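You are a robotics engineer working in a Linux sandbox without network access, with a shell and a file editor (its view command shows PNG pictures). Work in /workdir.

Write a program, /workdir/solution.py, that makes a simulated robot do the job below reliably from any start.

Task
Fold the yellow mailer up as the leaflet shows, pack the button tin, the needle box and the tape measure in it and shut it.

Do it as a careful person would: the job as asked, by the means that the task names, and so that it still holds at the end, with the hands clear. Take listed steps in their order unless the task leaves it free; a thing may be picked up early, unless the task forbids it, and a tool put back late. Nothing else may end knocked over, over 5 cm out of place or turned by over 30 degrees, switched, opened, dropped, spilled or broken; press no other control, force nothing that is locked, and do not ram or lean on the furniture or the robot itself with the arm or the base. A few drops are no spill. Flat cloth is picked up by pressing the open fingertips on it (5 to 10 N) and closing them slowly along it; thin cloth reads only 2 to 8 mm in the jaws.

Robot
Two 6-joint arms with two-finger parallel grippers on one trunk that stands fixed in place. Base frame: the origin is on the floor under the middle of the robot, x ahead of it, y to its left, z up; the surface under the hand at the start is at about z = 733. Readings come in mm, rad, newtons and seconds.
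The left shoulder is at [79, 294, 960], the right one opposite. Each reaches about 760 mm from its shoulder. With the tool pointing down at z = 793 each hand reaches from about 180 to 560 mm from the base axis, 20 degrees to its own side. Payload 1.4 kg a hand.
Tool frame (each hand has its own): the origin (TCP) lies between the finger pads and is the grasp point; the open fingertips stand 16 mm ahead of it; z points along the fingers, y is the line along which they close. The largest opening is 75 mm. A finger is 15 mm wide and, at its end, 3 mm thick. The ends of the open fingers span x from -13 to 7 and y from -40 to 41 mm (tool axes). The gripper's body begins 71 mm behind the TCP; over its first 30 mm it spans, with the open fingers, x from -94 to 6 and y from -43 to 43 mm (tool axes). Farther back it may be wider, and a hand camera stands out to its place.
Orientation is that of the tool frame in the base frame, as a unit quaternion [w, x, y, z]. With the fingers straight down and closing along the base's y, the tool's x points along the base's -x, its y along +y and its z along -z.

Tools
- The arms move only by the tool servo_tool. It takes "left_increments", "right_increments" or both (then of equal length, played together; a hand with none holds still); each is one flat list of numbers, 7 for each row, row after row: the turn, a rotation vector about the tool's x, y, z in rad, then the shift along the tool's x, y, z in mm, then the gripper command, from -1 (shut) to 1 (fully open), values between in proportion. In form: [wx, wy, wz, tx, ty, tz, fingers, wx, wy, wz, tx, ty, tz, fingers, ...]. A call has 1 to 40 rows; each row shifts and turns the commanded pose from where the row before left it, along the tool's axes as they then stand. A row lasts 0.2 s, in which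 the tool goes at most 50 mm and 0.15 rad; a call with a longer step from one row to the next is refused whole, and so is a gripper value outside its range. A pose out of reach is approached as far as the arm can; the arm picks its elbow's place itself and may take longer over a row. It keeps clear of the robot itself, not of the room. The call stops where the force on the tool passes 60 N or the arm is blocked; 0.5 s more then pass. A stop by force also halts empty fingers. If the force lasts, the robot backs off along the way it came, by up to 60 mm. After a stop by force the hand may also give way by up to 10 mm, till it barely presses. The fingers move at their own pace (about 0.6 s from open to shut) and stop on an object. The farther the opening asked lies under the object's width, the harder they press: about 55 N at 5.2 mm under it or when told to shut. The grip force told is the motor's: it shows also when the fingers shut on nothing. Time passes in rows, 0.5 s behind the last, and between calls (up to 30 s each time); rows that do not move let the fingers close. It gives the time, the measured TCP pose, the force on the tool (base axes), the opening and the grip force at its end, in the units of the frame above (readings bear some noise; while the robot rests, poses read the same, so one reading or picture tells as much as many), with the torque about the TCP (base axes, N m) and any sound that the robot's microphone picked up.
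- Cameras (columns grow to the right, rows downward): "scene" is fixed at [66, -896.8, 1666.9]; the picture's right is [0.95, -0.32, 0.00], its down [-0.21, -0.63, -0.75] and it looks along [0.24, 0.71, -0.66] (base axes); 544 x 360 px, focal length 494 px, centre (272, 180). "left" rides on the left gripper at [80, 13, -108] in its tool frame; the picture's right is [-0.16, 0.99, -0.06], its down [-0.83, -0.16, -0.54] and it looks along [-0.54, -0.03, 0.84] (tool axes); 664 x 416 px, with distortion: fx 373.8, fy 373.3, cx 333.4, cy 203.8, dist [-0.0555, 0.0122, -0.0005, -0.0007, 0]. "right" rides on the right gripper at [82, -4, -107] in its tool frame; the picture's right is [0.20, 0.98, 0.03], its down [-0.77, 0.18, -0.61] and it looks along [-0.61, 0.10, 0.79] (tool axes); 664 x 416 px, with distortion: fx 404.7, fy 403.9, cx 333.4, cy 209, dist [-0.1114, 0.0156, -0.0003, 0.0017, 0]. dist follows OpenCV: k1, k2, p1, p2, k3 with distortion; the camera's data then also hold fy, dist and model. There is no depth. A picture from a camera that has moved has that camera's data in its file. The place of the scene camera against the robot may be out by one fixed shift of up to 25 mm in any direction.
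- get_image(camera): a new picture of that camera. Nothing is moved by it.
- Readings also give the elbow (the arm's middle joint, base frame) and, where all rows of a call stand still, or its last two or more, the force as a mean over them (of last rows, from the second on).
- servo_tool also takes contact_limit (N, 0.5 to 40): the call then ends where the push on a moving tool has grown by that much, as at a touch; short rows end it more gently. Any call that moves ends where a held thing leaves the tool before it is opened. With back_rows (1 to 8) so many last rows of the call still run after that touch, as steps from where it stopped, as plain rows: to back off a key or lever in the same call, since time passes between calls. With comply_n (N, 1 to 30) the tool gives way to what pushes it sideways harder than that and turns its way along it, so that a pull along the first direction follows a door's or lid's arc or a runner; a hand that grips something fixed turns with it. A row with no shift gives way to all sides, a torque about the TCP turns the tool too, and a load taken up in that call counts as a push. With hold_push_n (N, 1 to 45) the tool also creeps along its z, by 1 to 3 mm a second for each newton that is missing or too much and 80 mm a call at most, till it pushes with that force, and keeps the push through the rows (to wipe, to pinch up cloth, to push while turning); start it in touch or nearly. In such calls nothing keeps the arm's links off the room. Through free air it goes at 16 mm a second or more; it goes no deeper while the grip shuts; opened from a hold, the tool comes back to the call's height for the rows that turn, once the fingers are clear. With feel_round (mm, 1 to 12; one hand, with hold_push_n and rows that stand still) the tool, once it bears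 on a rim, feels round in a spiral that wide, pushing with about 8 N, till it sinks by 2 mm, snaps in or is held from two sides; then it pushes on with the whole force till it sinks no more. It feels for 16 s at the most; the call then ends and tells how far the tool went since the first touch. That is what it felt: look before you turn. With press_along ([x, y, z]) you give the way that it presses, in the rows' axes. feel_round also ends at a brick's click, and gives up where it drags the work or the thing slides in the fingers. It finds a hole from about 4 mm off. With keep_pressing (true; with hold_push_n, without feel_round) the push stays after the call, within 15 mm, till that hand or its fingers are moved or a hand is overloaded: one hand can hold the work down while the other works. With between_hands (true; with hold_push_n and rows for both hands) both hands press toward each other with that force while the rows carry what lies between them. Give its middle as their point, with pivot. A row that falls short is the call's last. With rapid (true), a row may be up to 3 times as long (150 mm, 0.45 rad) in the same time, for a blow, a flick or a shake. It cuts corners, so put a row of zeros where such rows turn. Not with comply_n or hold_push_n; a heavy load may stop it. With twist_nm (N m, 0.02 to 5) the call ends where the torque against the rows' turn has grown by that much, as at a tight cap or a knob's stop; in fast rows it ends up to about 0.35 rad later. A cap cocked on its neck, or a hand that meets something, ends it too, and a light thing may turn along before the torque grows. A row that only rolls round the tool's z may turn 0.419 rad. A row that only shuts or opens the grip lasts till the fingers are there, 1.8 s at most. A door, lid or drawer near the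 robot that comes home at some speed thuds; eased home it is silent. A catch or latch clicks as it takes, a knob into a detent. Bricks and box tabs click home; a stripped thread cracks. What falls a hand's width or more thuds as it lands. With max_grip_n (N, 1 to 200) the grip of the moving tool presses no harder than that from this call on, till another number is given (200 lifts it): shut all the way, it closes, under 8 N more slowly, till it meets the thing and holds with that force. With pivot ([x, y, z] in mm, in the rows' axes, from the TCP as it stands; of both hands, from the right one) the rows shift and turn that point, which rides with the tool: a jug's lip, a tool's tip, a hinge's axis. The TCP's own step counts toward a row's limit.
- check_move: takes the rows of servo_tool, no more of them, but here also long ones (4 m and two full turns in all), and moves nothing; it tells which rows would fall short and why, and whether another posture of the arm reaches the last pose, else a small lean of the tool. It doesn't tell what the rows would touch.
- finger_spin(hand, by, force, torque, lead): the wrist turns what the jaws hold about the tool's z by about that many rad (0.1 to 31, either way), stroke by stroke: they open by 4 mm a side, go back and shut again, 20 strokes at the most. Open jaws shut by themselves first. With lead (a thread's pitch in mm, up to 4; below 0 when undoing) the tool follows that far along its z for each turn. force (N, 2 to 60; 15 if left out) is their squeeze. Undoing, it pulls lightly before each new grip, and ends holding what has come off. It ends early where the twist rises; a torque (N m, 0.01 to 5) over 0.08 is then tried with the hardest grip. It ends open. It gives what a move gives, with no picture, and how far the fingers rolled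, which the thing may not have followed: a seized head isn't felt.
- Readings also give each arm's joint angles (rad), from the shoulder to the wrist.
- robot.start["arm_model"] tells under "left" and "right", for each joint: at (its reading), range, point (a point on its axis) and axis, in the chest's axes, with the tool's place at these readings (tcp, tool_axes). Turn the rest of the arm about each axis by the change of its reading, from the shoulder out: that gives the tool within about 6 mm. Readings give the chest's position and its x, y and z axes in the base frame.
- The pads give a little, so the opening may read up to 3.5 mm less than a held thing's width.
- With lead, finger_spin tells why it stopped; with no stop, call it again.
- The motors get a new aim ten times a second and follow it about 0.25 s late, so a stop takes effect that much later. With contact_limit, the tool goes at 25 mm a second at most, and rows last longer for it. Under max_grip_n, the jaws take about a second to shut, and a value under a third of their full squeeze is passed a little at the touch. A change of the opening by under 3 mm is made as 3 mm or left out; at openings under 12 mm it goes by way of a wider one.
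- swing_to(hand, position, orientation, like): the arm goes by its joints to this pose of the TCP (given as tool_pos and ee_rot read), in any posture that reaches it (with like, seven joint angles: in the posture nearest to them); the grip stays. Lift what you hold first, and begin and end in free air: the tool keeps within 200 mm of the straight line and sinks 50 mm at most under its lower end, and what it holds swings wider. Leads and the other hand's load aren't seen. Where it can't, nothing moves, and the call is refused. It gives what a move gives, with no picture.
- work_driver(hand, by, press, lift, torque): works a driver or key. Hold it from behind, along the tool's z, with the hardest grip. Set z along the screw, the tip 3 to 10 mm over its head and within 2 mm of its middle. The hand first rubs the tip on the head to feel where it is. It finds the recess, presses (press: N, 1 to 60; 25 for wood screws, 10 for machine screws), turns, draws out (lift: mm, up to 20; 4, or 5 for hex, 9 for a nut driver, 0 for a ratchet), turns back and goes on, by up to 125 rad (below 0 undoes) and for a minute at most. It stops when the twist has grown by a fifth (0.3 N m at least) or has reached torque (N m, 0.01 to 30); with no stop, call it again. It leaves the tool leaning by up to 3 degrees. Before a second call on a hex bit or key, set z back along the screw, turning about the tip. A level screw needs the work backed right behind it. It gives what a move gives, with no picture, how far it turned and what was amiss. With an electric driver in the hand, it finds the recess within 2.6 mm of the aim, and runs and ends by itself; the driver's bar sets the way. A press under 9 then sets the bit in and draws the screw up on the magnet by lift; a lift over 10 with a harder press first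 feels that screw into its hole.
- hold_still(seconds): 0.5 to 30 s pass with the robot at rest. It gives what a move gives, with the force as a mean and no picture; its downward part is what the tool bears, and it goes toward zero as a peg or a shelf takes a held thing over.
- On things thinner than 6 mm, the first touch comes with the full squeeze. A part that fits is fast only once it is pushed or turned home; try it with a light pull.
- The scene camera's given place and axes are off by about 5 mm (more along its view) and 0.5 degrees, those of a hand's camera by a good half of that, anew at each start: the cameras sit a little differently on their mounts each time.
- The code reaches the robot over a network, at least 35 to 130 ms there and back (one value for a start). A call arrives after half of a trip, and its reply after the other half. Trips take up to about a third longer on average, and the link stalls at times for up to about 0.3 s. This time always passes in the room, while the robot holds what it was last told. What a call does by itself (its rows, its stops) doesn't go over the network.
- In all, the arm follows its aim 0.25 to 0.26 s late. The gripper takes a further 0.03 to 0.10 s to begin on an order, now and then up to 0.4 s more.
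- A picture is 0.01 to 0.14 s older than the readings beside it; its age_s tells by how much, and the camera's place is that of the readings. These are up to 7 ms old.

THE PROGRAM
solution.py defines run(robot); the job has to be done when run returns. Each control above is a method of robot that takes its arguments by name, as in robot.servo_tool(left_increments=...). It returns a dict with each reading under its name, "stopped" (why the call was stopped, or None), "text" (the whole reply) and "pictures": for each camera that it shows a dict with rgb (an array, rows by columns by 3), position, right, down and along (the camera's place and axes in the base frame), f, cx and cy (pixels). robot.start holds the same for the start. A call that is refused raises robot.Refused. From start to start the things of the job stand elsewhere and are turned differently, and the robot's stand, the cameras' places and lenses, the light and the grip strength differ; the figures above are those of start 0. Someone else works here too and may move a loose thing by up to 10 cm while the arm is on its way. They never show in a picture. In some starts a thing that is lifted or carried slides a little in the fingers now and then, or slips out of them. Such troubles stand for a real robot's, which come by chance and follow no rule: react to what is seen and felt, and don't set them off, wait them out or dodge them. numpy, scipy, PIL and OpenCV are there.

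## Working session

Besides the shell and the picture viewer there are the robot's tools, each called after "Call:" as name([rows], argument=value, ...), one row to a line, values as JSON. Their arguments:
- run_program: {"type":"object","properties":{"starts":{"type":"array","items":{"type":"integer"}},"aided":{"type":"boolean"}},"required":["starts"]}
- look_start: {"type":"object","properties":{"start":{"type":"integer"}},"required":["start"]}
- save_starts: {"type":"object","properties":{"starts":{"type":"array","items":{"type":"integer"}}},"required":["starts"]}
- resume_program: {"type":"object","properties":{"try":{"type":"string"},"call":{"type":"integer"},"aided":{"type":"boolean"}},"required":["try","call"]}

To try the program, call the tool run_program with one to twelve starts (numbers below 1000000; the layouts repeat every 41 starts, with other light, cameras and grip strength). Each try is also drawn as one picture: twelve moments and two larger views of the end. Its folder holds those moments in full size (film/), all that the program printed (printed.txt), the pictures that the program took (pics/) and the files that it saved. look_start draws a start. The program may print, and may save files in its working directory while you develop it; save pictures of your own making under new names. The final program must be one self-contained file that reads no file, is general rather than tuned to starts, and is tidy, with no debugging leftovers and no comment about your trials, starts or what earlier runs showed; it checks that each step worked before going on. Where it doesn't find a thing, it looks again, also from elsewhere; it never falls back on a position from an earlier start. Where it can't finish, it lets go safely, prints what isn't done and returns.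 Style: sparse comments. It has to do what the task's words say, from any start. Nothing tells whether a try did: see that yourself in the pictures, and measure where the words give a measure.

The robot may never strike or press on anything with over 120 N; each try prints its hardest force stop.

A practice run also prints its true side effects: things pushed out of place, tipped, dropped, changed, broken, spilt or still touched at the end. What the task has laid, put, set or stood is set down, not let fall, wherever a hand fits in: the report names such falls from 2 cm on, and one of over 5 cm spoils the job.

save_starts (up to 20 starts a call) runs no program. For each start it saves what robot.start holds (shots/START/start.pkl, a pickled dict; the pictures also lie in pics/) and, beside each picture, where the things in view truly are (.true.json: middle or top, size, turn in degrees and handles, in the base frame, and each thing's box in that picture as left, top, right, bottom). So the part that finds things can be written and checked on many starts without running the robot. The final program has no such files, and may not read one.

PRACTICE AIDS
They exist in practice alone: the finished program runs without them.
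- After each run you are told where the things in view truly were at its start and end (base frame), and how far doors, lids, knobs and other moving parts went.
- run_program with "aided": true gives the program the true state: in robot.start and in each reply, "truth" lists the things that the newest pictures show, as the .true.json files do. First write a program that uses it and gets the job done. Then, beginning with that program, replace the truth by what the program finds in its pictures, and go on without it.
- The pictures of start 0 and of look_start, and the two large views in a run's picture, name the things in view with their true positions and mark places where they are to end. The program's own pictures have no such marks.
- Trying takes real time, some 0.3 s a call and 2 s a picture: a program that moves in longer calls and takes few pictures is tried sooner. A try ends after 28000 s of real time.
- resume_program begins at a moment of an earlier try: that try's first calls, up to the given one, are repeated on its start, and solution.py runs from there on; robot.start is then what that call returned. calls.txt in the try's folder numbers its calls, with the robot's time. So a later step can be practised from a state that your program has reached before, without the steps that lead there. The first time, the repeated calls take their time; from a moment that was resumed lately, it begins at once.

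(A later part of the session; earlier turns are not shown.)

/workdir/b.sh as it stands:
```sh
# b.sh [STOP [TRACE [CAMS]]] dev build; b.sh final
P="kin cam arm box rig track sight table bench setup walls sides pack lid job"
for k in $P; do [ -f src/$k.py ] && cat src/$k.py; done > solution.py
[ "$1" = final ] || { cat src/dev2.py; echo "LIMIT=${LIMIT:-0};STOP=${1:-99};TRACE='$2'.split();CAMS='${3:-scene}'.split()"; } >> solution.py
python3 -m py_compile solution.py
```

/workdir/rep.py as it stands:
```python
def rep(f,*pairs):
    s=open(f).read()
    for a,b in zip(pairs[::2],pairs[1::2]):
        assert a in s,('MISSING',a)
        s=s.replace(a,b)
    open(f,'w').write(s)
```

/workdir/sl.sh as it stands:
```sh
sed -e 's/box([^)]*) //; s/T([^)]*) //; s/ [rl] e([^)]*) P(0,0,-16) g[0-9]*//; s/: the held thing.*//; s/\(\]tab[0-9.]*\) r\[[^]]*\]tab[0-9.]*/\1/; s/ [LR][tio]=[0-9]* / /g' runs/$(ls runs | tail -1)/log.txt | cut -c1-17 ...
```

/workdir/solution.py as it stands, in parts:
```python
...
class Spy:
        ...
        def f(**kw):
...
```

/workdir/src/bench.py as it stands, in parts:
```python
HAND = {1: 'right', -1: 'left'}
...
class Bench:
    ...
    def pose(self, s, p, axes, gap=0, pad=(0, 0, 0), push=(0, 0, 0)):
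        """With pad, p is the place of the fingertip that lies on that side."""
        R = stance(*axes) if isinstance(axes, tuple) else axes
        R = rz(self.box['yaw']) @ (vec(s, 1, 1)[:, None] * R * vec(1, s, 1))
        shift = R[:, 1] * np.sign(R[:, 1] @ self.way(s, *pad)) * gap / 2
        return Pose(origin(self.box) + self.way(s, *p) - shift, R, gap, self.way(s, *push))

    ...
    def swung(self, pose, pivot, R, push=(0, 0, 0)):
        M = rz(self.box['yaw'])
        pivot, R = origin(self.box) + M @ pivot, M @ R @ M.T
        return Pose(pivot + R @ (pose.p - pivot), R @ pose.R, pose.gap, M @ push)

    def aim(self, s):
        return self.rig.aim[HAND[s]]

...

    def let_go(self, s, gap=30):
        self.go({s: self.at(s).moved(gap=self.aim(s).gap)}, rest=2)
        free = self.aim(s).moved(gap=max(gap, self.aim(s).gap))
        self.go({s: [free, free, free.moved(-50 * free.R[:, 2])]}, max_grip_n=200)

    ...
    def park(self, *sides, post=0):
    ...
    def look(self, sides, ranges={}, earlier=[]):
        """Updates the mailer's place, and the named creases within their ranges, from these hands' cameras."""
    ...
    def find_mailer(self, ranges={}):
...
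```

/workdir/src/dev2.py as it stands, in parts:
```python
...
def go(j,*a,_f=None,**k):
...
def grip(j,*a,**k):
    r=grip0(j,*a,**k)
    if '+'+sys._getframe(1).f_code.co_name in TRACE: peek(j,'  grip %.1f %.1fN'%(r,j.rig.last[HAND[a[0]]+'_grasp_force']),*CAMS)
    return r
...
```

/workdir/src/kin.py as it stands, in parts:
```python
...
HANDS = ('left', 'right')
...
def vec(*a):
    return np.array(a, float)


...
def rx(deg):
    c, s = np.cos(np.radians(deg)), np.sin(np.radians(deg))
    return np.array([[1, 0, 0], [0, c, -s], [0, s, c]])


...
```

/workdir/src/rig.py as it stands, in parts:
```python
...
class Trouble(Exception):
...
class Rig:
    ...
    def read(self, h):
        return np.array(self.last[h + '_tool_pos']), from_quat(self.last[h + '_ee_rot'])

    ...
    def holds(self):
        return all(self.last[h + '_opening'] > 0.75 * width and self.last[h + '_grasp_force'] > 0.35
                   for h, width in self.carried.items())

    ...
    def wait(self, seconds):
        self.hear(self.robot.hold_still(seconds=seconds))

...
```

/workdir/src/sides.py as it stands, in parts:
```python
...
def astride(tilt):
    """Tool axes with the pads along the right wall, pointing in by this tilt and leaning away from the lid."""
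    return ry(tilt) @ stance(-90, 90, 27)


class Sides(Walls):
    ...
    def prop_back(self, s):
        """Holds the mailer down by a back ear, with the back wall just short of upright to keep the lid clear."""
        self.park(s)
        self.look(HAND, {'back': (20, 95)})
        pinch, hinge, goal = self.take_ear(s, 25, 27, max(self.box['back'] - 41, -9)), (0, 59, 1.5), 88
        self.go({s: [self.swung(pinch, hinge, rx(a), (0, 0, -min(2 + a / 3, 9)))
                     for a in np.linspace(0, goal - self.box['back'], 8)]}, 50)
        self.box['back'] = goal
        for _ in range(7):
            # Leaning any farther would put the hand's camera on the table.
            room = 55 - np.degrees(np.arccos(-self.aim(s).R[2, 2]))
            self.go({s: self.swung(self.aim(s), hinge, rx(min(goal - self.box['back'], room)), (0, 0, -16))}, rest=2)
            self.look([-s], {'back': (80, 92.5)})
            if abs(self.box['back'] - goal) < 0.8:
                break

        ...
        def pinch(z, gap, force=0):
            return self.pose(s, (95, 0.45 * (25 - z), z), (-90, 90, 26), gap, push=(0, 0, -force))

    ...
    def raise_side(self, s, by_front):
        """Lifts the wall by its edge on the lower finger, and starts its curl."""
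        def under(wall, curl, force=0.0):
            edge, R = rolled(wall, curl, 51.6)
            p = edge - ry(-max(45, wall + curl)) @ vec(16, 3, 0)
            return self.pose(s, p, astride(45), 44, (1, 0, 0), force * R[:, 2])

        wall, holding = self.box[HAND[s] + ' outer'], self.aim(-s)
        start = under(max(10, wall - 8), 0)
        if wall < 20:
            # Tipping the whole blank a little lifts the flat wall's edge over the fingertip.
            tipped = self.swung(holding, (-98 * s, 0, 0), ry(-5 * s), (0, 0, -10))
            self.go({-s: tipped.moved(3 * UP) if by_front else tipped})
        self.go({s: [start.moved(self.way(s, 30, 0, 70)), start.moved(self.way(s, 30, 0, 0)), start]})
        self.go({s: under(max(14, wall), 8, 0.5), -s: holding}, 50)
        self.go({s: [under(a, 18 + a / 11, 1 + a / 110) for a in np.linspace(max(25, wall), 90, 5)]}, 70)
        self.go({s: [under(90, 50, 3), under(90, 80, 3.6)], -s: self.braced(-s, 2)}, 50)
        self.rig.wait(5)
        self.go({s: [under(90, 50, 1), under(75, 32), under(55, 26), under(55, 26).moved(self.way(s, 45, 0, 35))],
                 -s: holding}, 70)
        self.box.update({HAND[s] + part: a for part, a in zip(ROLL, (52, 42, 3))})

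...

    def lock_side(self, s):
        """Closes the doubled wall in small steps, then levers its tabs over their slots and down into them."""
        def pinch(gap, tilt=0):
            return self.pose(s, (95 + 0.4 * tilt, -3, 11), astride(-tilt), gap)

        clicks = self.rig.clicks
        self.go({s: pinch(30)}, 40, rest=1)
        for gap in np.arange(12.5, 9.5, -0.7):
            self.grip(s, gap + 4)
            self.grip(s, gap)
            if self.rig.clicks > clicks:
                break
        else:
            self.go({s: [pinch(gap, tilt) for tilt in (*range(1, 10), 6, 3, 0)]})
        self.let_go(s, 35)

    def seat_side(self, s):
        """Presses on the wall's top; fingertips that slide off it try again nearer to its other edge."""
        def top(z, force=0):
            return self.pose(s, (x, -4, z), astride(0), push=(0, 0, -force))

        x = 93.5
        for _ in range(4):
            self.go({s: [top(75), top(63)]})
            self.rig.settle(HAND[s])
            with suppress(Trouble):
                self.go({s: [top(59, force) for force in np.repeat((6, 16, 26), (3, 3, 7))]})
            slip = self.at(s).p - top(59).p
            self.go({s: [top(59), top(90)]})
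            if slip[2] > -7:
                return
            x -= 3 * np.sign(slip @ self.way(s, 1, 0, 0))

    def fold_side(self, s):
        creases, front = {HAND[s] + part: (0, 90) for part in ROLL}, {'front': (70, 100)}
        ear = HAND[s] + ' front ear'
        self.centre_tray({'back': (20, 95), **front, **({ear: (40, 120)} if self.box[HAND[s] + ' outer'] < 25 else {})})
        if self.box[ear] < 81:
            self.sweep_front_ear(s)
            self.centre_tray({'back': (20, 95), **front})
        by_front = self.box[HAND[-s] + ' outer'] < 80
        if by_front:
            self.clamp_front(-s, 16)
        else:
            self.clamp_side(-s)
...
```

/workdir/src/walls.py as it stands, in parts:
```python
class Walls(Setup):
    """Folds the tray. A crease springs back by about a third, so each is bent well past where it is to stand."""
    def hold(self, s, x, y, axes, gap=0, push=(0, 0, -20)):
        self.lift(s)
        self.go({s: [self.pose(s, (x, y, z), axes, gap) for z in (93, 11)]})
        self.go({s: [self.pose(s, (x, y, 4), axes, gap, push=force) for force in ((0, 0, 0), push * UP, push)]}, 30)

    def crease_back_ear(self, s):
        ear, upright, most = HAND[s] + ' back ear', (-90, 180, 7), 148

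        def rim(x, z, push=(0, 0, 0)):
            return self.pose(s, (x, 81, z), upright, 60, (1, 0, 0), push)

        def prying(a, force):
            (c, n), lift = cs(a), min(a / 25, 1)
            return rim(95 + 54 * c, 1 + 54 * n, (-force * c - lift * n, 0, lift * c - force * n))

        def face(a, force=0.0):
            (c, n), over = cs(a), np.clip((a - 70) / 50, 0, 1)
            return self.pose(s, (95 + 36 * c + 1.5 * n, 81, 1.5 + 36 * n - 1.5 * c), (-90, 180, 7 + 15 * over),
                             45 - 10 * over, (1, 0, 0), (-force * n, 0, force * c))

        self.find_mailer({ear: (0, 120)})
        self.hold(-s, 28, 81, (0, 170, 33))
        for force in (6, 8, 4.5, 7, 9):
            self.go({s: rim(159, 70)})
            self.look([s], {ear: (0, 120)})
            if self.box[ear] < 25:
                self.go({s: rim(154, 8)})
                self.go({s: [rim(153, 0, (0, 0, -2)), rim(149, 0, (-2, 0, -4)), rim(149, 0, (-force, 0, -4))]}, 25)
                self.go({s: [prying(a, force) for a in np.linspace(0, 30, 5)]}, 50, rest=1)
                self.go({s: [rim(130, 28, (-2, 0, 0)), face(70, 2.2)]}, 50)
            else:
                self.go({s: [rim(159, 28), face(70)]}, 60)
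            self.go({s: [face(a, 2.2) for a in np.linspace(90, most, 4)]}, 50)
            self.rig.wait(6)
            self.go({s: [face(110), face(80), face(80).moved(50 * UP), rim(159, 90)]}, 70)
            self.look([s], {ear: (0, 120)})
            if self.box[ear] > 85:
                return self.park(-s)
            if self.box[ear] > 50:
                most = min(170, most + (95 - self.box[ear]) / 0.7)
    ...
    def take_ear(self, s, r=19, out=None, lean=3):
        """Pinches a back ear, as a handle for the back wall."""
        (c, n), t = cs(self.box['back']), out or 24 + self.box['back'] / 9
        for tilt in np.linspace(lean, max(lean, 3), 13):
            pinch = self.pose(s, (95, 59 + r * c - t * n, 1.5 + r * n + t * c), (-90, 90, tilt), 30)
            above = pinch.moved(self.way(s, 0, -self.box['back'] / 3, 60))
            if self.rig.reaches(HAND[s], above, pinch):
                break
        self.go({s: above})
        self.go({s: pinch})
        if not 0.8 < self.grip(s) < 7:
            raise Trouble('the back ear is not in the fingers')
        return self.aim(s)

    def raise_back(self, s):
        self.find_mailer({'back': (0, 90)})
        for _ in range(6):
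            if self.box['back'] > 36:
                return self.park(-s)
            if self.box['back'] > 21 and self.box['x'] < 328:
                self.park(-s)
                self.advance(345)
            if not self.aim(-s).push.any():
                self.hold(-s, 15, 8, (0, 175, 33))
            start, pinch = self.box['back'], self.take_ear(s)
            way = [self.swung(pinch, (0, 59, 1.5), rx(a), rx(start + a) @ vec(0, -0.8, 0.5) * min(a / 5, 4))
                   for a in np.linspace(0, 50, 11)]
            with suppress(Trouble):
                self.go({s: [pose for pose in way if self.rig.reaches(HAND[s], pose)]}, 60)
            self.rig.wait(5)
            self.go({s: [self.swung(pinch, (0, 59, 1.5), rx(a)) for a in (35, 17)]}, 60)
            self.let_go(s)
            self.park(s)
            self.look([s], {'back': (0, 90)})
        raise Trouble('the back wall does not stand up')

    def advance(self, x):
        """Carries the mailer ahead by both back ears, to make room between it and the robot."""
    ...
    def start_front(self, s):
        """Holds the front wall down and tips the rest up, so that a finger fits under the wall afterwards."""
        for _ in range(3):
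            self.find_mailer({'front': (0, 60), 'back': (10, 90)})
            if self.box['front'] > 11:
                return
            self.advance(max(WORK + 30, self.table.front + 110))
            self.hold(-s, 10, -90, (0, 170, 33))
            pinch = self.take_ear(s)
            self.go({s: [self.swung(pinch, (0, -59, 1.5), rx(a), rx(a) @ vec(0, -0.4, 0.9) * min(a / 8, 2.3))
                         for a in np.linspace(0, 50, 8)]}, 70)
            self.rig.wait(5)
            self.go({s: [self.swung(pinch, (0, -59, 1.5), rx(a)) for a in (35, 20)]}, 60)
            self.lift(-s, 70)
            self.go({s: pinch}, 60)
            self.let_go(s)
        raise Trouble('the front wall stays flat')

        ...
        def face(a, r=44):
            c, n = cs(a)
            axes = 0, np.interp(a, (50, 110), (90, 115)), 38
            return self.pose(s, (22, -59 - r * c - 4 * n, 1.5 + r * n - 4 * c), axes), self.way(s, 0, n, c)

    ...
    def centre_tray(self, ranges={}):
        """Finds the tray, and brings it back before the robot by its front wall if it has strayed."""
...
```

Call:
resume_program(try="144_start86", call=536, aided=true)

```text
start 86: the program ran to its end; ended at 951 s after 117 calls; force stops 0; side effects: mk box right side is still touched; mk box right inner is still touched; picture: runs/148_start86/film.png
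truly, at the start (base frame, mm): yellow mailer middle [360.0, 58.0, 727.0], turned -43.0 degrees; button tin middle [295.0, 305.0, 737.0], turned -67.0 degrees; yellow mailer inside top [363.0, 61.0, 729.0], turned -43.0 degrees; needle box middle [454.0, 328.0, 736.0], turned 26.0 degrees; tape measure middle [537.0, -203.0, 735.0], turned -159.0 degrees; yellow mailer left back ear middle [330.0, 203.0, 727.0], turned to 0.0 degrees (shut 90.0, open 0.0); yellow mailer front wall middle [301.0, -5.0, 727.0], turned to 0.0 degrees (shut 90.0, open 0.0); yellow mailer right front ear middle [390.0, -87.0, 727.0], turned to -0.0 degrees (shut 90.0, open 0.0); yellow mailer left lid wing middle [400.0, 258.0, 727.0], turned to 0.0 degrees (shut 90.0, open 0.0); yellow mailer left outer wall middle [268.0, 145.0, 727.0], turned to -0.0 degrees (shut 90.0, open 0.0); yellow mailer left wall top middle [245.0, 166.0, 727.0], turned to 0.0 degrees (shut 90.0, open 0.0); yellow mailer left inner wall middle [223.0, 186.0, 727.0], turned to 0.0 degrees (shut 90.0, open 0.0); yellow mailer back wall middle [419.0, 122.0, 727.0], turned to -0.0 degrees (shut 90.0, open 0.0); yellow mailer right outer wall middle [452.0, -28.0, 727.0], turned to -0.0 degrees (shut 90.0, open 0.0); yellow mailer lid middle [477.0, 183.0, 727.0], turned to -0.0 degrees (shut 90.0, open 0.0); yellow mailer right wall top middle [474.0, -49.0, 727.0], turned to 0.0 degrees (shut 90.0, open 0.0)
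truly, at the end (base frame, mm): yellow mailer middle [402.0, -3.0, 728.0], turned -87.0 degrees; button tin middle [403.0, 482.0, 737.0], turned 20.0 degrees; yellow mailer inside top [406.0, -2.0, 729.0], turned -87.0 degrees; needle box middle [398.0, 380.0, 736.0], turned 13.0 degrees; yellow mailer right outer wall middle [407.0, -101.0, 755.0], turned to 89.8 degrees (shut 90.0, open 0.0); yellow mailer right inner wall middle [407.0, -94.0, 755.0], turned to 86.8 degrees (shut 90.0, open 0.0); yellow mailer right wall top middle [407.0, -98.0, 782.0], turned to 93.7 degrees (shut 90.0, open 0.0); yellow mailer right front ear middle [373.0, -99.0, 755.0], turned to 89.5 degrees (shut 90.0, open 0.0); yellow mailer left wall top middle [398.0, 92.0, 784.0], turned to 69.9 degrees (shut 90.0, open 0.0); yellow mailer left inner wall middle [398.0, 88.0, 758.0], turned to 107.0 degrees (shut 90.0, open 0.0); yellow mailer left lid wing middle [459.0, 107.0, 841.0], turned to 0.0 degrees (shut 90.0, open 0.0); yellow mailer left outer wall middle [398.0, 96.0, 755.0], turned to 89.7 degrees (shut 90.0, open 0.0); yellow mailer left front ear middle [364.0, 91.0, 755.0], turned to 89.5 degrees (shut 90.0, open 0.0); yellow mailer right lid wing middle [469.0, -107.0, 841.0], turned to 0.0 degrees (shut 90.0, open 0.0); yellow mailer front wall middle [343.0, -5.0, 755.0], turned to 88.2 degrees (shut 90.0, open 0.0); yellow mailer lid middle [464.0, 0.0, 840.0], turned to -0.9 degrees (shut 90.0, open 0.0)
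truly, parts that move: yellow mailer left back ear turns from 90 (shut) to 0 (open) degrees: 0 at the start, 0 to 90.7 on the way, 89.5 at the end; yellow mailer front wall turns from 90 (shut) to 0 (open) degrees: 0 at the start, 0 to 88.2 on the way, 88.2 at the end; yellow mailer right front ear turns from 90 (shut) to 0 (open) degrees: -0 at the start, -0 to 90 on the way, 89.5 at the end; yellow mailer left lid wing turns from 90 (shut) to 0 (open) degrees: 0 at the start, 0 to 0 on the way, 0 at the end; yellow mailer left outer wall turns from 90 (shut) to 0 (open) degrees: -0 at the start, -0 to 90.5 on the way, 89.7 at the end; yellow mailer left wall top turns from 90 (shut) to 0 (open) degrees: 0 at the start, 0 to 99.8 on the way, 69.9 at the end; yellow mailer left inner wall turns from 90 (shut) to 0 (open) degrees: 0 at the start, 0 to 110.3 on the way, 107 at the end; yellow mailer back wall turns from 90 (shut) to 0 (open) degrees: -0 at the start, -0 to 89.3 on the way, 89 at the end
```

```bash
cd /workdir && sh sl.sh 16
```

```text
 590  896s   grip 13.8 21.4N: l[90.2 69.9 104.2]tab86.2 err(0,-1,0) tilt1
 592  898s   grip 14.5 0.0N: Li=109 l[89.8 69.6 108.9]tab90.5 err(0,-1,0)
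 594  900s   grip 10.8 0.7N: l[89.9 69.4 109.1]tab90.5 err(0,-1,0)
 596  901s   grip 13.8 0.1N: l[89.8 69.5 109.0]tab90.5 err(0,-1,0)
 598  902s   grip 10.2 5.0N: l[89.9 69.4 109.1]tab90.5 err(0,-1,0)
 600  903s   lock_side+13.0: l[90.1 69.1 109.4]tab90.5 err(0,-1,0)
 602  904s   lock_side+13.1: l[90.4 68.6 109.9]tab90.5 err(0,-1,0)
 604  905s   lock_side+13.2: l[90.4 68.6 110.0]tab90.6 err(0,-1,0)
 606  906s   lock_side+13.3: l[90.4 68.6 110.0]tab90.6 err(0,-1,0)
 608  907s   lock_side+13.4: l[90.5 68.6 110.1]tab90.7 err(0,-1,0)
 610  908s   lock_side+13.5: l[90.5 68.6 110.2]tab90.8 err(0,-1,0)
 612  909s   lock_side+13.6: LbE=91 l[90.5 68.5 110.3]tab90.8 err(0,-1,0) tilt1
 614  910s   lock_side+13.7: l[90.5 71.7 108.4]tab91.9 err(0,0,0)
 616  911s   lock_side+13.8: l[90.5 72.8 107.4]tab92.0 err(0,0,0) tilt1
 618  912s   lock_side+13.9: l[90.4 72.6 107.5]tab91.9 err(0,0,0)
  ! 619 ['stopped in row 1 (left hand)
 621  915s   lock_side+13.10: l[90.4 71.5 108.6]tab91.9 err(0,0,0)
 623  915s   lock_side+13.11: l[90.1 69.9 110.3]tab92.1 err(0,0,0)
      resync left (-1,0,-1) (0,1,0)
 631  926s fold_side 334 0.76: Lo=~79 Lt=70~85 Li=~90 err(2,-2,0)
 633  929s fold_side 329 0.79: f=88~88 err(2,-2,0)
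 635  931s   seat_side+7: l[89.8 69.8 108.0]tab89.8 err(2,-2,0)
 641  939s   seat_side+10: l[89.7 70.6 107.0]tab89.5 err(2,-2,0) l e(-2,-2,0) P(0,0,-26) g0 F(-2,0,27)
 643  941s   seat_side+12: l[89.7 70.0 107.4]tab89.4 err(2,-2,0)
 647  945s fold_side 344 0.79: Lo=~79 Lt=70~91 Li=~88 err(3,-2,0)
 649  948s fold_side 339 0.83: f=88~88 err(3,-2,0)
LIMIT
 653  951s end: err(3,-2,0) l e(3,3,83) P(0,0,0) g34
real 253s
```

```bash
cd /workdir && python3 - <<'E'
from rep import rep
rep('src/sides.py','''            self.go({s: [pinch(gap, tilt) for tilt in (*range(1, 10), 6, 3, 0)]})
''','''            self.go({s: [pinch(gap, tilt) for tilt in range(1, 13)]})
            self.grip(s, 26)
            self.go({s: pinch(26)})
''')
E
LIMIT=118 sh b.sh -1 "+lock_side roll_side seat_side" "scene"
```

```text
(no output)
```

Call:
resume_program(try="144_start86", call=536, aided=true)

```text
start 86: the program ran to its end; ended at 954 s after 112 calls; force stops 0; side effects: none; picture: runs/149_start86/film.png
truly, at the start (base frame, mm): yellow mailer middle [360.0, 58.0, 727.0], turned -43.0 degrees; button tin middle [295.0, 305.0, 737.0], turned -67.0 degrees; yellow mailer inside top [363.0, 61.0, 729.0], turned -43.0 degrees; needle box middle [454.0, 328.0, 736.0], turned 26.0 degrees; tape measure middle [537.0, -203.0, 735.0], turned -159.0 degrees; yellow mailer left back ear middle [330.0, 203.0, 727.0], turned to 0.0 degrees (shut 90.0, open 0.0); yellow mailer front wall middle [301.0, -5.0, 727.0], turned to 0.0 degrees (shut 90.0, open 0.0); yellow mailer right front ear middle [390.0, -87.0, 727.0], turned to -0.0 degrees (shut 90.0, open 0.0); yellow mailer left lid wing middle [400.0, 258.0, 727.0], turned to 0.0 degrees (shut 90.0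, open 0.0); yellow mailer left outer wall middle [268.0, 145.0, 727.0], turned to -0.0 degrees (shut 90.0, open 0.0); yellow mailer left wall top middle [245.0, 166.0, 727.0], turned to 0.0 degrees (shut 90.0, open 0.0); yellow mailer left inner wall middle [223.0, 186.0, 727.0], turned to 0.0 degrees (shut 90.0, open 0.0); yellow mailer back wall middle [419.0, 122.0, 727.0], turned to -0.0 degrees (shut 90.0, open 0.0); yellow mailer right outer wall middle [452.0, -28.0, 727.0], turned to -0.0 degrees (shut 90.0, open 0.0); yellow mailer lid middle [477.0, 183.0, 727.0], turned to -0.0 degrees (shut 90.0, open 0.0); yellow mailer right wall top middle [474.0, -49.0, 727.0], turned to 0.0 degrees (shut 90.0, open 0.0)
truly, at the end (base frame, mm): yellow mailer middle [403.0, -4.0, 727.0], turned -87.0 degrees; button tin middle [403.0, 482.0, 737.0], turned 20.0 degrees; yellow mailer inside top [407.0, -4.0, 729.0], turned -87.0 degrees; needle box middle [398.0, 380.0, 736.0], turned 13.0 degrees; tape measure middle [395.0, -393.0, 735.0], turned 174.0 degrees; yellow mailer right wall top middle [407.0, -99.0, 782.0], turned to 92.7 degrees (shut 90.0, open 0.0); yellow mailer right front ear middle [374.0, -100.0, 754.0], turned to 89.5 degrees (shut 90.0, open 0.0); yellow mailer right outer wall middle [407.0, -102.0, 755.0], turned to 89.5 degrees (shut 90.0, open 0.0); yellow mailer right inner wall middle [407.0, -95.0, 755.0], turned to 86.6 degrees (shut 90.0, open 0.0); yellow mailer right lid wing middle [469.0, -108.0, 841.0], turned to 0.0 degrees (shut 90.0, open 0.0); yellow mailer front wall middle [344.0, -7.0, 755.0], turned to 89.3 degrees (shut 90.0, open 0.0); yellow mailer lid middle [464.0, -1.0, 840.0], turned to -1.0 degrees (shut 90.0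, open 0.0); yellow mailer back wall middle [462.0, -1.0, 755.0], turned to 89.4 degrees (shut 90.0, open 0.0); yellow mailer left wall top middle [398.0, 91.0, 782.0], turned to 92.8 degrees (shut 90.0, open 0.0); yellow mailer left lid wing middle [459.0, 106.0, 841.0], turned to 0.0 degrees (shut 90.0, open 0.0); yellow mailer left front ear middle [365.0, 90.0, 754.0], turned to 89.5 degrees (shut 90.0, open 0.0)
truly, parts that move: yellow mailer left back ear turns from 90 (shut) to 0 (open) degrees: 0 at the start, 0 to 90.1 on the way, 89.5 at the end; yellow mailer front wall turns from 90 (shut) to 0 (open) degrees: 0 at the start, 0 to 89.3 on the way, 89.3 at the end; yellow mailer right front ear turns from 90 (shut) to 0 (open) degrees: -0 at the start, -0 to 90 on the way, 89.5 at the end; yellow mailer left lid wing turns from 90 (shut) to 0 (open) degrees: 0 at the start, 0 to 0 on the way, 0 at the end; yellow mailer left outer wall turns from 90 (shut) to 0 (open) degrees: -0 at the start, -0 to 90.5 on the way, 89.5 at the end; yellow mailer left wall top turns from 90 (shut) to 0 (open) degrees: 0 at the start, 0 to 99.7 on the way, 92.8 at the end; yellow mailer left inner wall turns from 90 (shut) to 0 (open) degrees: 0 at the start, 0 to 103.8 on the way, 86.5 at the end; yellow mailer back wall turns from 90 (shut) to 0 (open) degrees: -0 at the start, -0 to 89.4 on the way, 89.4 at the end
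```

```bash
cd /workdir && sh sl.sh 16
```

```text
 586  896s   grip 15.8 48.0N: Li=99 l[90.4 72.0 99.3]tab83.4 err(0,0,0)
 588  897s   grip 15.8 10.8N: l[90.2 72.1 99.5]tab83.6 err(0,0,0)
 590  899s   grip 14.2 28.3N: l[90.4 70.2 102.9]tab85.2 err(0,0,0)
 592  900s   grip 13.8 0.0N: l[89.7 75.3 103.8]tab90.8 err(0,0,0)
 594  902s   grip 9.8 1.3N: l[89.7 76.2 103.5]tab91.4 err(0,0,0)
 596  903s   lock_side+13.0: Li=101 l[89.7 79.4 100.9]tab91.9 err(0,0,0)
  ! 597 ['heard: click, click']
 598  904s   lock_side+13.1: l[89.9 80.2 100.2]tab92.0 err(0,0,0)
 600  905s   lock_side+13.2: l[90.4 80.2 100.2]tab92.0 err(0,0,0)
 602  906s   lock_side+13.3: l[90.4 80.2 100.2]tab92.0 err(0,0,0)
 604  906s   lock_side+13.4: l[90.4 80.2 100.2]tab92.0 err(0,0,0)
 606  907s   lock_side+13.5: l[90.4 80.2 100.2]tab92.0 err(0,0,0)
 608  908s   lock_side+13.6: l[90.4 80.2 100.2]tab92.0 err(0,0,0)
 610  910s   lock_side+13.7: l[90.5 80.3 100.1]tab92.0 err(0,0,0)
 612  910s   lock_side+13.8: l[90.5 80.4 100.0]tab92.0 err(0,0,0) tilt1
 614  911s   lock_side+13.9: l[90.5 80.8 99.7]tab92.1 err(0,0,0) tilt1
 616  912s   lock_side+13.10: l[90.5 81.0 99.4]tab92.0 err(-1,0,0) tilt1
 618  914s   lock_side+13.11: Li=99 l[90.5 81.5 98.9]tab92.0 err(-1,0,0) tilt1
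 620  915s   grip 26.2 0.0N: l[89.5 81.4 97.7]tab90.7 err(-1,0,0)
 622  916s   lock_side+15.0: l[89.5 81.5 97.7]tab90.8 err(-1,0,0)
 628  923s fold_side 339 0.77: Lo=~79 Lt=82~91 Li=~88 err(3,-2,0)
 630  930s fold_side 328 0.80: f=89~90 err(3,-2,0)
 632  932s   seat_side+7: l[89.5 81.5 97.7]tab90.8 err(3,-2,0)
 638  940s   seat_side+10: Li=86 l[90.4 94.0 86.4]tab91.9 err(3,-2,0) l e(0,-3,-2) P(0,0,-26) g0 F(-1,1,24)
 640  942s   seat_side+12: l[89.5 92.8 86.5]tab90.8 err(3,-2,0)
 644  946s fold_side 330 0.76: Lo=~79 Lt=93~90 Li=~87 err(3,-2,0)
 648  953s fold_side: err(2,-2,0)
CK 11 fold_side -1 call 648
real 256s
```

```bash
cd /workdir && LIMIT=175 sh b.sh -1 "+lock_side roll_side seat_side" "scene"
```

```text
(no output)
```

Call:
resume_program(try="144_start81", call=465, aided=true)

```text
start 81: the program ran to its end; ended at 862 s after 177 calls; force stops 0; side effects: mk box left back ear is still touched; mk box right side is still touched; mk box right inner is still touched; picture: runs/150_start81/film.png
truly, at the start (base frame, mm): yellow mailer middle [398.0, -146.0, 732.0], turned 129.0 degrees; button tin middle [538.0, 235.0, 742.0], turned 111.0 degrees; yellow mailer inside top [395.0, -149.0, 733.0], turned 129.0 degrees; needle box middle [440.0, -413.0, 740.0], turned 17.0 degrees; tape measure middle [469.0, 343.0, 740.0], turned -164.0 degrees; yellow mailer back wall middle [331.0, -201.0, 732.0], turned to -0.0 degrees (shut 90.0, open 0.0); yellow mailer lid middle [266.0, -255.0, 732.0], turned to -0.0 degrees (shut 90.0, open 0.0); yellow mailer left back ear middle [409.0, -294.0, 732.0], turned to 0.0 degrees (shut 90.0, open 0.0); yellow mailer right inner wall middle [280.0, -1.0, 732.0], turned to 0.0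 degrees (shut 90.0, open 0.0); yellow mailer left lid wing middle [332.0, -338.0, 732.0], turned to 0.0 degrees (shut 90.0, open 0.0); yellow mailer right front ear middle [388.0, 2.0, 732.0], turned to -0.0 degrees (shut 90.0, open 0.0); yellow mailer right wall top middle [299.0, -25.0, 732.0], turned to 0.0 degrees (shut 90.0, open 0.0); yellow mailer right back ear middle [256.0, -106.0, 732.0], turned to 0.0 degrees (shut 90.0, open 0.0); yellow mailer right lid wing middle [197.0, -173.0, 732.0], turned to 0.0 degrees (shut 90.0, open 0.0); yellow mailer left outer wall middle [478.0, -244.0, 732.0], turned to -0.0 degrees (shut 90.0, open 0.0); yellow mailer right outer wall middle [318.0, -49.0, 732.0], turned to -0.0 degrees (shut 90.0, open 0.0)
truly, at the end (base frame, mm): yellow mailer middle [410.0, -2.0, 732.0], turned -88.0 degrees; needle box middle [395.0, -450.0, 740.0], turned -23.0 degrees; yellow mailer left back ear middle [442.0, 95.0, 760.0], turned to 88.0 degrees (shut 90.0, open 0.0); yellow mailer right outer wall middle [414.0, -100.0, 760.0], turned to 90.4 degrees (shut 90.0, open 0.0); yellow mailer right inner wall middle [414.0, -93.0, 763.0], turned to 109.7 degrees (shut 90.0, open 0.0); yellow mailer right front ear middle [379.0, -98.0, 760.0], turned to 90.0 degrees (shut 90.0, open 0.0); yellow mailer right wall top middle [414.0, -96.0, 788.0], turned to 68.7 degrees (shut 90.0, open 0.0); yellow mailer left outer wall middle [406.0, 124.0, 732.0], turned to 0.8 degrees (shut 90.0, open 0.0); yellow mailer left front ear middle [372.0, 92.0, 760.0], turned to 88.3 degrees (shut 90.0, open 0.0); yellow mailer left wall top middle [405.0, 155.0, 732.0], turned to 0.2 degrees (shut 90.0, open 0.0); yellow mailer left lid wing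 middle [475.0, 108.0, 845.0], turned to 0.0 degrees (shut 90.0, open 0.0); yellow mailer left inner wall middle [404.0, 185.0, 733.0], turned to 0.1 degrees (shut 90.0, open 0.0); yellow mailer front wall middle [350.0, -4.0, 759.0], turned to 86.2 degrees (shut 90.0, open 0.0); yellow mailer back wall middle [471.0, 0.0, 760.0], turned to 85.7 degrees (shut 90.0, open 0.0); yellow mailer right lid wing middle [482.0, -106.0, 846.0], turned to 0.0 degrees (shut 90.0, open 0.0); yellow mailer lid middle [479.0, 1.0, 844.0], turned to -0.7 degrees (shut 90.0, open 0.0)
truly, parts that move: yellow mailer back wall turns from 90 (shut) to 0 (open) degrees: -0 at the start, -0 to 88.1 on the way, 85.7 at the end; yellow mailer lid turns from 90 (shut) to 0 (open) degrees: -0 at the start, -0.7 to -0 on the way, -0.7 at the end; yellow mailer left back ear turns from 90 (shut) to 0 (open) degrees: 0 at the start, 0 to 153.7 on the way, 88 at the end; yellow mailer right inner wall turns from 90 (shut) to 0 (open) degrees: 0 at the start, 0 to 109.7 on the way, 109.7 at the end; yellow mailer left lid wing turns from 90 (shut) to 0 (open) degrees: 0 at the start, 0 to 0 on the way, 0 at the end; yellow mailer right front ear turns from 90 (shut) to 0 (open) degrees: -0 at the start, -27.9 to 152.8 on the way, 90 at the end; yellow mailer right wall top turns from 90 (shut) to 0 (open) degrees: 0 at the start, -0.1 to 95.3 on the way, 68.7 at the end; yellow mailer right back ear turns from 90 (shut) to 0 (open) degrees: 0 at the start, 0 to 153.4 on the way, 90 at the end
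```

```bash
cd /workdir && sh sl.sh 11
```

```text
 514  760s prop_back 378 0.83: b=86~86 err(0,-1,0)
 517  762s prop_back 384 0.84: b=86~86 err(0,-1,1)
 520  764s fold_side 389 0.83: Ro=~52 Rt=29~31 Ri=11~7 err(0,0,0)
 522  769s   roll_side+11: err(0,0,0)
 524  771s   roll_side+12: Rt=41 err(0,0,0) r e(-3,-3,-1) P(-2,0,0) g38 l e(3,-1,-3) P(2,0,-16) g2
      bear 0.0
 538  783s   roll_side+18: Ri=64 r[88.8 94.7 64.1]tab71.3 err(-1,0,0)
 540  785s   lock_side+6.0: r[88.8 94.5 64.1]tab71.1 err(-3,1,-2) tilt1 r e(-8,-1,-3) P(0,0,0) g29
 542  786s   grip 23.4 45.1N: Ri=75 r[88.8 88.5 75.3]tab75.9 err(-2,1,-1) tilt1
 544  787s   grip 21.8 47.6N: Ri=81 r[88.8 84.9 80.6]tab77.5 err(-2,1,-1) tilt1
 546  789s   grip 20.7 51.9N: Ri=84 r[88.8 82.4 84.4]tab78.8 err(-2,1,-1) tilt1
 548  791s   grip 19.9 47.2N: r[88.8 80.7 87.1]tab79.8 err(-2,1,-1) tilt1
 550  792s   grip 19.1 33.6N: Ri=90 r[88.9 79.0 89.7]tab80.7 err(-2,1,-1) tilt1
 552  794s   grip 17.9 56.9N: Ri=93 r[89.1 76.8 93.0]tab81.8 err(-2,1,-1) tilt1
 554  795s   grip 17.2 31.2N: r[89.1 75.8 94.8]tab82.6 err(-2,1,-1) tilt1
 556  797s   grip 16.0 56.7N: Ri=99 r[89.3 73.4 98.7]tab84.1 err(-2,1,-1) tilt1
 558  798s   grip 15.2 15.4N: r[89.3 72.5 100.5]tab85.0 err(-2,1,-1) tilt1
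 560  800s   grip 12.9 30.0N: Ri=105 r[89.5 70.5 104.6]tab87.1 err(-2,1,-1) tilt1
 562  801s   lock_side+13.0: r[90.3 69.1 107.8]tab88.9 err(-2,1,-1) tilt1
 564  801s   lock_side+13.1: r[90.4 68.9 108.2]tab89.1 err(-2,1,-1) tilt1
 566  803s   lock_side+13.2: r[90.4 68.8 108.5]tab89.3 err(-2,1,-1) tilt1
 568  803s   lock_side+13.3: r[90.5 68.8 108.7]tab89.5 err(-2,1,-1) tilt1
 570  804s   lock_side+13.4: r[90.5 68.7 108.8]tab89.5 err(-2,1,-1) tilt1
 572  805s   lock_side+13.5: r[90.5 68.7 108.9]tab89.6 err(-3,1,-1) tilt1
 574  806s   lock_side+13.6: r[90.5 68.6 108.9]tab89.5 err(-2,1,-1) tilt1
 576  807s   lock_side+13.7: r[90.5 68.6 109.0]tab89.6 err(-3,1,-1) tilt2
 578  808s   lock_side+13.8: r[90.5 68.6 109.1]tab89.7 err(-3,1,-1) tilt2
 580  808s   lock_side+13.9: r[90.5 68.6 109.1]tab89.7 err(-3,1,-1) tilt2
 582  810s   lock_side+13.10: r[90.6 68.5 109.2]tab89.7 err(-3,0,-1) tilt3 r e(-6,-2,5) P(0,0,0) g12
 584  810s   lock_side+13.11: LbE=91 r[90.6 68.5 109.2]tab89.7 err(-3,0,-1) tilt3 r e(-6,-3,5) P(0,0,0) g12
 586  812s   grip 25.7 0.5N: r[89.1 69.5 101.0]tab82.7 err(-3,0,-1) tilt1
 588  813s   lock_side+15.0: Ri=93 LbE=88 r[88.5 70.0 93.3]tab75.9 err(-3,1,-2)
 594  820s fold_side 360 0.86: Ro=~54 Rt=54~66 Ri=64~51 err(1,-2,1)
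 596  825s   roll_side+11: RbE=86 err(1,-2,1)
 598  827s   roll_side+12: RbE=90 err(1,-2,0) r e(-4,-2,3) P(-2,0,0) g38 l e(2,-1,-3) P(2,0,-16) g2
      bear 0.0
 611  838s   roll_side+18: Rt=64 r[88.1 63.5 95.2]tab72.1 err(1,-2,0)
 613  839s   lock_side+6.0: r[88.1 63.6 95.7]tab72.6 err(0,-1,0) r e(-10,-1,-2) P(0,0,0) g28
 615  840s   grip 16.8 0.9N: Ri=109 r[89.7 66.1 108.8]tab87.1 err(1,-2,0)
 617  847s   grip 12.9 0.1N: Ri=107 r[89.6 69.7 106.6]tab88.3 err(1,-1,0)
 619  848s   grip 15.6 0.1N: r[89.6 69.8 106.4]tab88.2 err(1,-2,0)
 621  849s   grip 12.1 2.0N: r[89.7 69.7 106.9]tab88.6 err(0,-1,0)
 623  851s   grip 15.2 0.1N: r[89.6 69.8 106.7]tab88.5 err(0,-1,0)
  ! 624 ['stopped in row 4 (right hand)
 626  853s   grip 10.9 0.3N: r[89.8 69.5 108.7]tab90.2 err(-1,-1,0)
 628  855s   grip 14.0 0.0N: r[89.8 69.6 108.5]tab90.1 err(-1,-1,0)
 630  856s   grip 10.5 3.0N: r[89.8 69.6 108.6]tab90.2 err(-1,-1,-1)
 632  858s   grip 13.7 0.6N: r[89.8 69.6 108.6]tab90.2 err(-1,-1,-1)
 634  859s   grip 10.5 7.1N: r[89.8 69.5 108.7]tab90.2 err(-1,-1,-1)
 636  860s   lock_side+13.0: r[89.8 69.6 108.7]tab90.3 err(-1,-1,-1)
 638  861s   lock_side+13.1: r[90.2 69.1 109.2]tab90.3 err(-1,-1,-1)
LIMIT
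 642  861s end: err(-1,-1,-1)
real 323s
```

```bash
cd /workdir && python3 - <<'E'
s=open('src/sides.py').read()
a=s.index('    def lock_side');b=s.index('    def seat_side')
s=s[:a]+'''    def lock_side(self, s):
        """Closes the doubled wall in small steps, so that its tabs come to rest over their slots and drop in."""
        def pinch(gap, tilt=0):
            return self.pose(s, (95 + 0.4 * tilt, -3, 11), astride(-tilt), gap)

        clicks = self.rig.clicks
        self.go({s: pinch(30)}, 40, rest=1)
        for gap in np.arange(12.5, 8, -0.7):
            self.grip(s, gap + 4)
            self.grip(s, gap)
            if self.rig.clicks > clicks:
                break
        else:
            # Jaws that open while they are twisted against the wall lever the tabs down.
            self.go({s: pinch(0)}, rest=10)
            self.go({s: pinch(0, 10)}, rest=3)
            self.grip(s, 12.6, 4.5)
            self.rig.wait(2)
            self.grip(s, 26)
            self.go({s: pinch(26)})
        self.let_go(s, 35)

'''+s[b:]
open('src/sides.py','w').write(s)
E
LIMIT=135 sh b.sh -1 "+lock_side roll_side seat_side" "scene"
```

```text
(no output)
```

Call:
resume_program(try="144_start81", call=465, aided=true)

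```text
start 81: the program ran to its end; ended at 858 s after 137 calls; force stops 0; side effects: mk box left back ear is still touched; picture: runs/151_start81/film.png
truly, at the start (base frame, mm): yellow mailer middle [398.0, -146.0, 732.0], turned 129.0 degrees; button tin middle [538.0, 235.0, 742.0], turned 111.0 degrees; yellow mailer inside top [395.0, -149.0, 733.0], turned 129.0 degrees; needle box middle [440.0, -413.0, 740.0], turned 17.0 degrees; tape measure middle [469.0, 343.0, 740.0], turned -164.0 degrees; yellow mailer back wall middle [331.0, -201.0, 732.0], turned to -0.0 degrees (shut 90.0, open 0.0); yellow mailer lid middle [266.0, -255.0, 732.0], turned to -0.0 degrees (shut 90.0, open 0.0); yellow mailer left back ear middle [409.0, -294.0, 732.0], turned to 0.0 degrees (shut 90.0, open 0.0); yellow mailer right inner wall middle [280.0, -1.0, 732.0], turned to 0.0 degrees (shut 90.0, open 0.0); yellow mailer left lid wing middle [332.0, -338.0, 732.0], turned to 0.0 degrees (shut 90.0, open 0.0); yellow mailer right front ear middle [388.0, 2.0, 732.0], turned to -0.0 degrees (shut 90.0, open 0.0); yellow mailer right wall top middle [299.0, -25.0, 732.0], turned to 0.0 degrees (shut 90.0, open 0.0); yellow mailer right back ear middle [256.0, -106.0, 732.0], turned to 0.0 degrees (shut 90.0, open 0.0); yellow mailer right lid wing middle [197.0, -173.0, 732.0], turned to 0.0 degrees (shut 90.0, open 0.0); yellow mailer left outer wall middle [478.0, -244.0, 732.0], turned to -0.0 degrees (shut 90.0, open 0.0); yellow mailer right outer wall middle [318.0, -49.0, 732.0], turned to -0.0 degrees (shut 90.0, open 0.0)
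truly, at the end (base frame, mm): yellow mailer middle [410.0, -2.0, 732.0], turned -86.0 degrees; yellow mailer inside top [414.0, -2.0, 734.0], turned -86.0 degrees; needle box middle [395.0, -450.0, 740.0], turned -23.0 degrees; yellow mailer left back ear middle [438.0, 97.0, 760.0], turned to 85.8 degrees (shut 90.0, open 0.0); yellow mailer right wall top middle [418.0, -97.0, 787.0], turned to 91.0 degrees (shut 90.0, open 0.0); yellow mailer left outer wall middle [400.0, 123.0, 733.0], turned to 1.0 degrees (shut 90.0, open 0.0); yellow mailer right inner wall middle [417.0, -93.0, 760.0], turned to 88.3 degrees (shut 90.0, open 0.0); yellow mailer right outer wall middle [418.0, -101.0, 760.0], turned to 89.5 degrees (shut 90.0, open 0.0); yellow mailer right front ear middle [384.0, -100.0, 759.0], turned to 89.5 degrees (shut 90.0, open 0.0); yellow mailer left front ear middle [369.0, 90.0, 759.0], turned to 88.2 degrees (shut 90.0, open 0.0); yellow mailer left wall top middle [398.0, 154.0, 733.0], turned to 0.2 degrees (shut 90.0, open 0.0); yellow mailer right lid wing middle [488.0, -104.0, 845.0], turned to 0.0 degrees (shut 90.0, open 0.0); yellow mailer left lid wing middle [471.0, 110.0, 845.0], turned to 0.0 degrees (shut 90.0, open 0.0); yellow mailer left inner wall middle [395.0, 184.0, 734.0], turned to 0.1 degrees (shut 90.0, open 0.0); yellow mailer back wall middle [471.0, 2.0, 759.0], turned to 85.4 degrees (shut 90.0, open 0.0); yellow mailer front wall middle [350.0, -7.0, 760.0], turned to 88.0 degrees (shut 90.0, open 0.0)
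truly, parts that move: yellow mailer back wall turns from 90 (shut) to 0 (open) degrees: -0 at the start, -0 to 88 on the way, 85.4 at the end; yellow mailer lid turns from 90 (shut) to 0 (open) degrees: -0 at the start, -0.6 to -0 on the way, -0.6 at the end; yellow mailer left back ear turns from 90 (shut) to 0 (open) degrees: 0 at the start, 0 to 90.2 on the way, 85.8 at the end; yellow mailer right inner wall turns from 90 (shut) to 0 (open) degrees: 0 at the start, 0 to 110 on the way, 88.3 at the end; yellow mailer left lid wing turns from 90 (shut) to 0 (open) degrees: 0 at the start, 0 to 0 on the way, 0 at the end; yellow mailer right front ear turns from 90 (shut) to 0 (open) degrees: -0 at the start, -0 to 93.2 on the way, 89.5 at the end; yellow mailer right wall top turns from 90 (shut) to 0 (open) degrees: 0 at the start, -0.1 to 93.9 on the way, 91 at the end; yellow mailer right back ear turns from 90 (shut) to 0 (open) degrees: 0 at the start, 0 to 100.6 on the way, 89.5 at the end
```

```bash
cd /workdir && sh sl.sh 26
```

```text
  ! 547 ['stopped in row 4 (right hand)
 549  796s   grip 8.6 48.0N: r[89.9 70.2 109.9]tab92.0 err(-2,-1,-1)
 551  797s   grip 12.5 0.1N: r[89.8 69.5 108.9]tab90.4 err(-2,-1,-1)
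  ! 552 ['stopped in row 4 (right hand)
  ! 553 ['stopped in row 3 (right hand)
 555  802s   grip 8.6 56.8N: r[89.9 70.8 109.4]tab92.1 err(-3,1,-2) tilt1 r e(2,-7,-3) P(0,0,0) g9
 557  804s   grip 12.5 0.1N: LbE=86 r[89.8 69.5 109.1]tab90.6 err(-3,1,-2)
 559  805s   grip 9.0 22.0N: r[90.0 70.2 109.8]tab91.9 err(-3,1,-2)
 561  813s   lock_side+14.0: r[90.0 70.3 109.8]tab92.0 err(-3,1,-2)
 563  815s   lock_side+15.0: LbE=89 r[90.5 72.1 108.1]tab92.0 err(-4,1,-2) tilt4 r e(-3,-4,9) P(0,0,0) g10
 566  818s   grip 14.0 5.8N: Ri=107 r[90.4 73.3 106.8]tab91.9 err(-4,1,-2) tilt1
 569  821s   grip 25.7 0.0N: LbE=86 r[89.7 73.6 105.3]tab90.7 err(-4,1,-2)
 571  822s   lock_side+19.0: r[89.7 73.8 105.1]tab90.7 err(-4,1,-2)
      resync right (-1,0,1) (0,0,0)
 579  832s fold_side 358 0.75: Ro=~79 Rt=75~88 Ri=104~87 err(0,3,1) r e(-1,3,8) P(0,0,0) g75
 581  836s fold_side 377 0.86: f=86~87 err(0,3,1) r e(-1,3,8) P(0,0,0) g75
 583  838s   seat_side+7: r[89.6 76.7 102.3]tab90.7 err(0,3,1)
  ! 588 ['heard: click, click']
 589  845s   seat_side+10: Ri=88 r[90.4 92.3 88.2]tab92.0 err(0,3,1) r e(0,-2,-2) P(0,0,-26) g0 F(0,1,27)
 591  848s   seat_side+12: r[89.5 91.0 88.3]tab90.8 err(0,3,1)
 595  852s fold_side 391 0.86: Ro=90~88 Rt=91~95 Ri=~94 err(2,1,0)
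 597  855s fold_side 377 0.86: f=88~88 err(2,1,0)
 599  857s   seat_side+7: r[89.5 91.0 88.3]tab90.8 err(2,1,0)
LIMIT
 602  857s end: err(2,1,0)
real 313s
```

```bash
cd /workdir && cp src/walls.py keep/walls_144.py && python3 - <<'E'
from rep import rep
rep('src/sides.py','''        def pinch(gap, tilt=0):
            return self.pose(s, (95 + 0.4 * tilt, -3, 11), astride(-tilt), gap)
''','''        def pinch(gap, tilt=0):
            return self.pose(s, (95 + 0.4 * tilt, -3, 11), astride(-tilt), gap, push=(0, 0, -0.8 * tilt))
''','''            self.grip(s, 12.6, 4.5)
            self.rig.wait(2)
''','''            self.go({s: pinch(12.6, 10)}, rest=15, max_grip_n=4.5)
''','''            if slip[2] > -7:''','''            if slip[2] > -8:''',
'''        self.park(s)
        self.look(HAND, {'back': (20, 95)})
        pinch, hinge''','''        self.ready_back()
        pinch, hinge''',
'''        self.centre_tray({'back': (20, 95), **front, **({ear''','''        if all(self.box[hand + ' outer'] < 25 for hand in HANDS):
            self.ready_back(35)
        self.centre_tray({'back': (20, 95), **front, **({ear''')
rep('src/walls.py','''        def rim(x, z, push=(0, 0, 0)):
            return self.pose(s, (x, 81, z), upright, 60, (1, 0, 0), push)
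''','''        def rim(x, z, push=(0, 0, 0), tilt=7, gap=60):
            R = rx(self.box['back'])
            return self.pose(s, vec(0, 59, 1.5) + R @ (x, 22, z - 1.5), (-90, 180, tilt), gap, (1, 0, 0), R @ push)
''','''        ear, upright, most = HAND[s] + ' back ear', (-90, 180, 7), 148
''','''        ear, most = HAND[s] + ' back ear', 148
''','''            return self.pose(s, (95 + 36 * c + 1.5 * n, 81, 1.5 + 36 * n - 1.5 * c), (-90, 180, 7 + 15 * over),
                             45 - 10 * over, (1, 0, 0), (-force * n, 0, force * c))
''','''            return rim(95 + 36 * c + 1.5 * n, 1.5 + 36 * n - 1.5 * c, (-force * n, 0, force * c), 7 + 15 * over,
                       45 - 10 * over)
''','''        self.hold(-s, 28, 81, (0, 170, 33))
''','''        self.hold(-s, 28, 81 if self.box['back'] < 5 else 20, (0, 170, 33))
''','''t * c), (-90, 90, tilt), 30)''','''t * c), (-90, 90, tilt), 38)''',
'''            raise Trouble('the back ear is not in the fingers')
        return self.aim(s)

    def raise_back(self, s):
        self.find_mailer({'back': (0, 90)})
        for _ in range(6):
            if self.box['back'] > 36:
''','''            raise Trouble('the back ear is not in the fingers')
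        self.rig.carried[HAND[s]] = 1.1
        return self.aim(s)

    def dwell(self):
        self.rig.wait(5)
        if not self.rig.holds():
            raise Trouble('the back ear has slipped out of the fingers')

    def ready_back(self, least=0, ranges={}):
        """Finds the mailer; creases its back ears again if they have opened, and its back wall if that has sunk."""
        ranges = {**ranges, 'back': (0, 95), **{hand + ' back ear': (30, 120) for hand in HANDS}}
        self.find_mailer(ranges)
        for s in HAND:
            if self.box[HAND[s] + ' back ear'] < 78 and self.box[HAND[s] + ' outer'] < 25:
                self.crease_back_ear(s)
                self.find_mailer(ranges)
        if max(self.box['back'], 0) < least:
            self.raise_back(-1)
            self.find_mailer(ranges)

    def raise_back(self, s):
        self.ready_back()
        for n in range(7):
            if self.box['back'] > min(39.5, 45 - 2.5 * n):
''','''            self.rig.wait(5)
            self.go({s: [self.swung(pinch, (0, 59, 1.5), rx(a)) for a in (35, 17)]}, 60)''','''            self.dwell()
            self.go({s: [self.swung(pinch, (0, 59, 1.5), rx(a)) for a in (35, 17)]}, 60)''',
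'''            self.find_mailer({'front': (0, 60), 'back': (10, 90)})
            if self.box['front'] > 11:''','''            self.ready_back(30, {'front': (0, 60)})
            if self.box['front'] > 11:''','''            self.rig.wait(5)
            self.go({s: [self.swung(pinch, (0, -59''','''            self.dwell()
            self.go({s: [self.swung(pinch, (0, -59''')
rep('src/bench.py','''    def let_go(self, s, gap=30):
''','''    def let_go(self, s, gap=30):
        self.rig.carried.pop(HAND[s], None)
''')
E
sed -n '/^def search/,/^def /p' src/track.py; grep -n "carried\|holds" src/pack.py src/lid.py; ls *.py | tr '\n' ' '
```

```text
def search(views, state, ranges):
    """Tries the named creases through their ranges, all together and then one by one."""
    trials = [{**state, **{name: low + t * (high - low) for name, (low, high) in ranges.items()}}
              for t in np.linspace(0, 1, 25 * (len(ranges) > 1))]
    state = max([dict(state)] + trials, key=lambda trial: likeness(views, trial, 5))
    for _ in range(min(len(ranges), 2)):
        for name, (low, high) in ranges.items():
            state[name] = max(np.arange(low, high + 0.1, 2.5), key=lambda a: likeness(views, {**state, name: a}, 5))
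    return state


def refine(views, state, spread, wobble=(0.7, 0.25), radii=(10, 7, 5, 3, 2.5, 2.5)):
bk.py ckl.py clear.py crop.py d1.py d2.py d3.py d4.py d5.py d6.py devcal.py dry.py drysteps.py fin.py it.py it2.py it3.py lib.py lk.py lk2.py lk3.py ls.py mont.py probe.py pv.py pw.py reach.py reg.py rep.py solution.py sq.py sv.py t.py t0.py t1.py t10.py t11.py t12.py t13.py t2.py t20.py t21.py t22.py t23.py t24.py t25.py t26.py t27.py t3.py t30.py t31.py t32.py t33.py t34.py t35.py t36.py t37.py t4.py t5.py t50.py t51.py t52.py t6.py t60.py t7.py t8.py t9.py tab.py tk.py tk2.py vw.py w1.py 
```

```bash
cd /workdir && python3 - <<'E'
from rep import rep
rep('src/sides.py','''        self.ready_back()
        pinch, hinge''','''        self.park(s)
        self.look(HAND, {'back': (20, 95)})
        pinch, hinge''')
rep('src/walls.py',"[rim(159, 28), face(70)]","[rim(164 - self.box[ear] / 5, 28), face(70)]")
E
cat > /tmp/inj.py <<'E'

take0=Walls.take_ear
def sf(j,s,f=Walls.start_front):
    if not hasattr(j,'bent'):
        j.bent=1;j.find_mailer({'back':(10,90)});j.hold(-s,28,20,(0,170,33))
        P=lambda x,z,f=0:j.pose(s,(x,50,z),(-90,0,0),0,push=(f,0,0))
        j.go({s:[P(75,110),P(75,45),P(112,42,2),P(122,36,2)]},60);j.rig.wait(1);j.go({s:[P(90,45),P(80,110)]},60)
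    return f(j,s)
sf.__name__='start_front';Walls.start_front=sf
E
LIMIT=600 sh b.sh 11 "seat_side"; cat /tmp/inj.py >> solution.py
```

```text
(no output)
```

Call:
resume_program(try="144_start77", call=289, aided=true)

```text
start 77: the simulator could not run this start; take another
```

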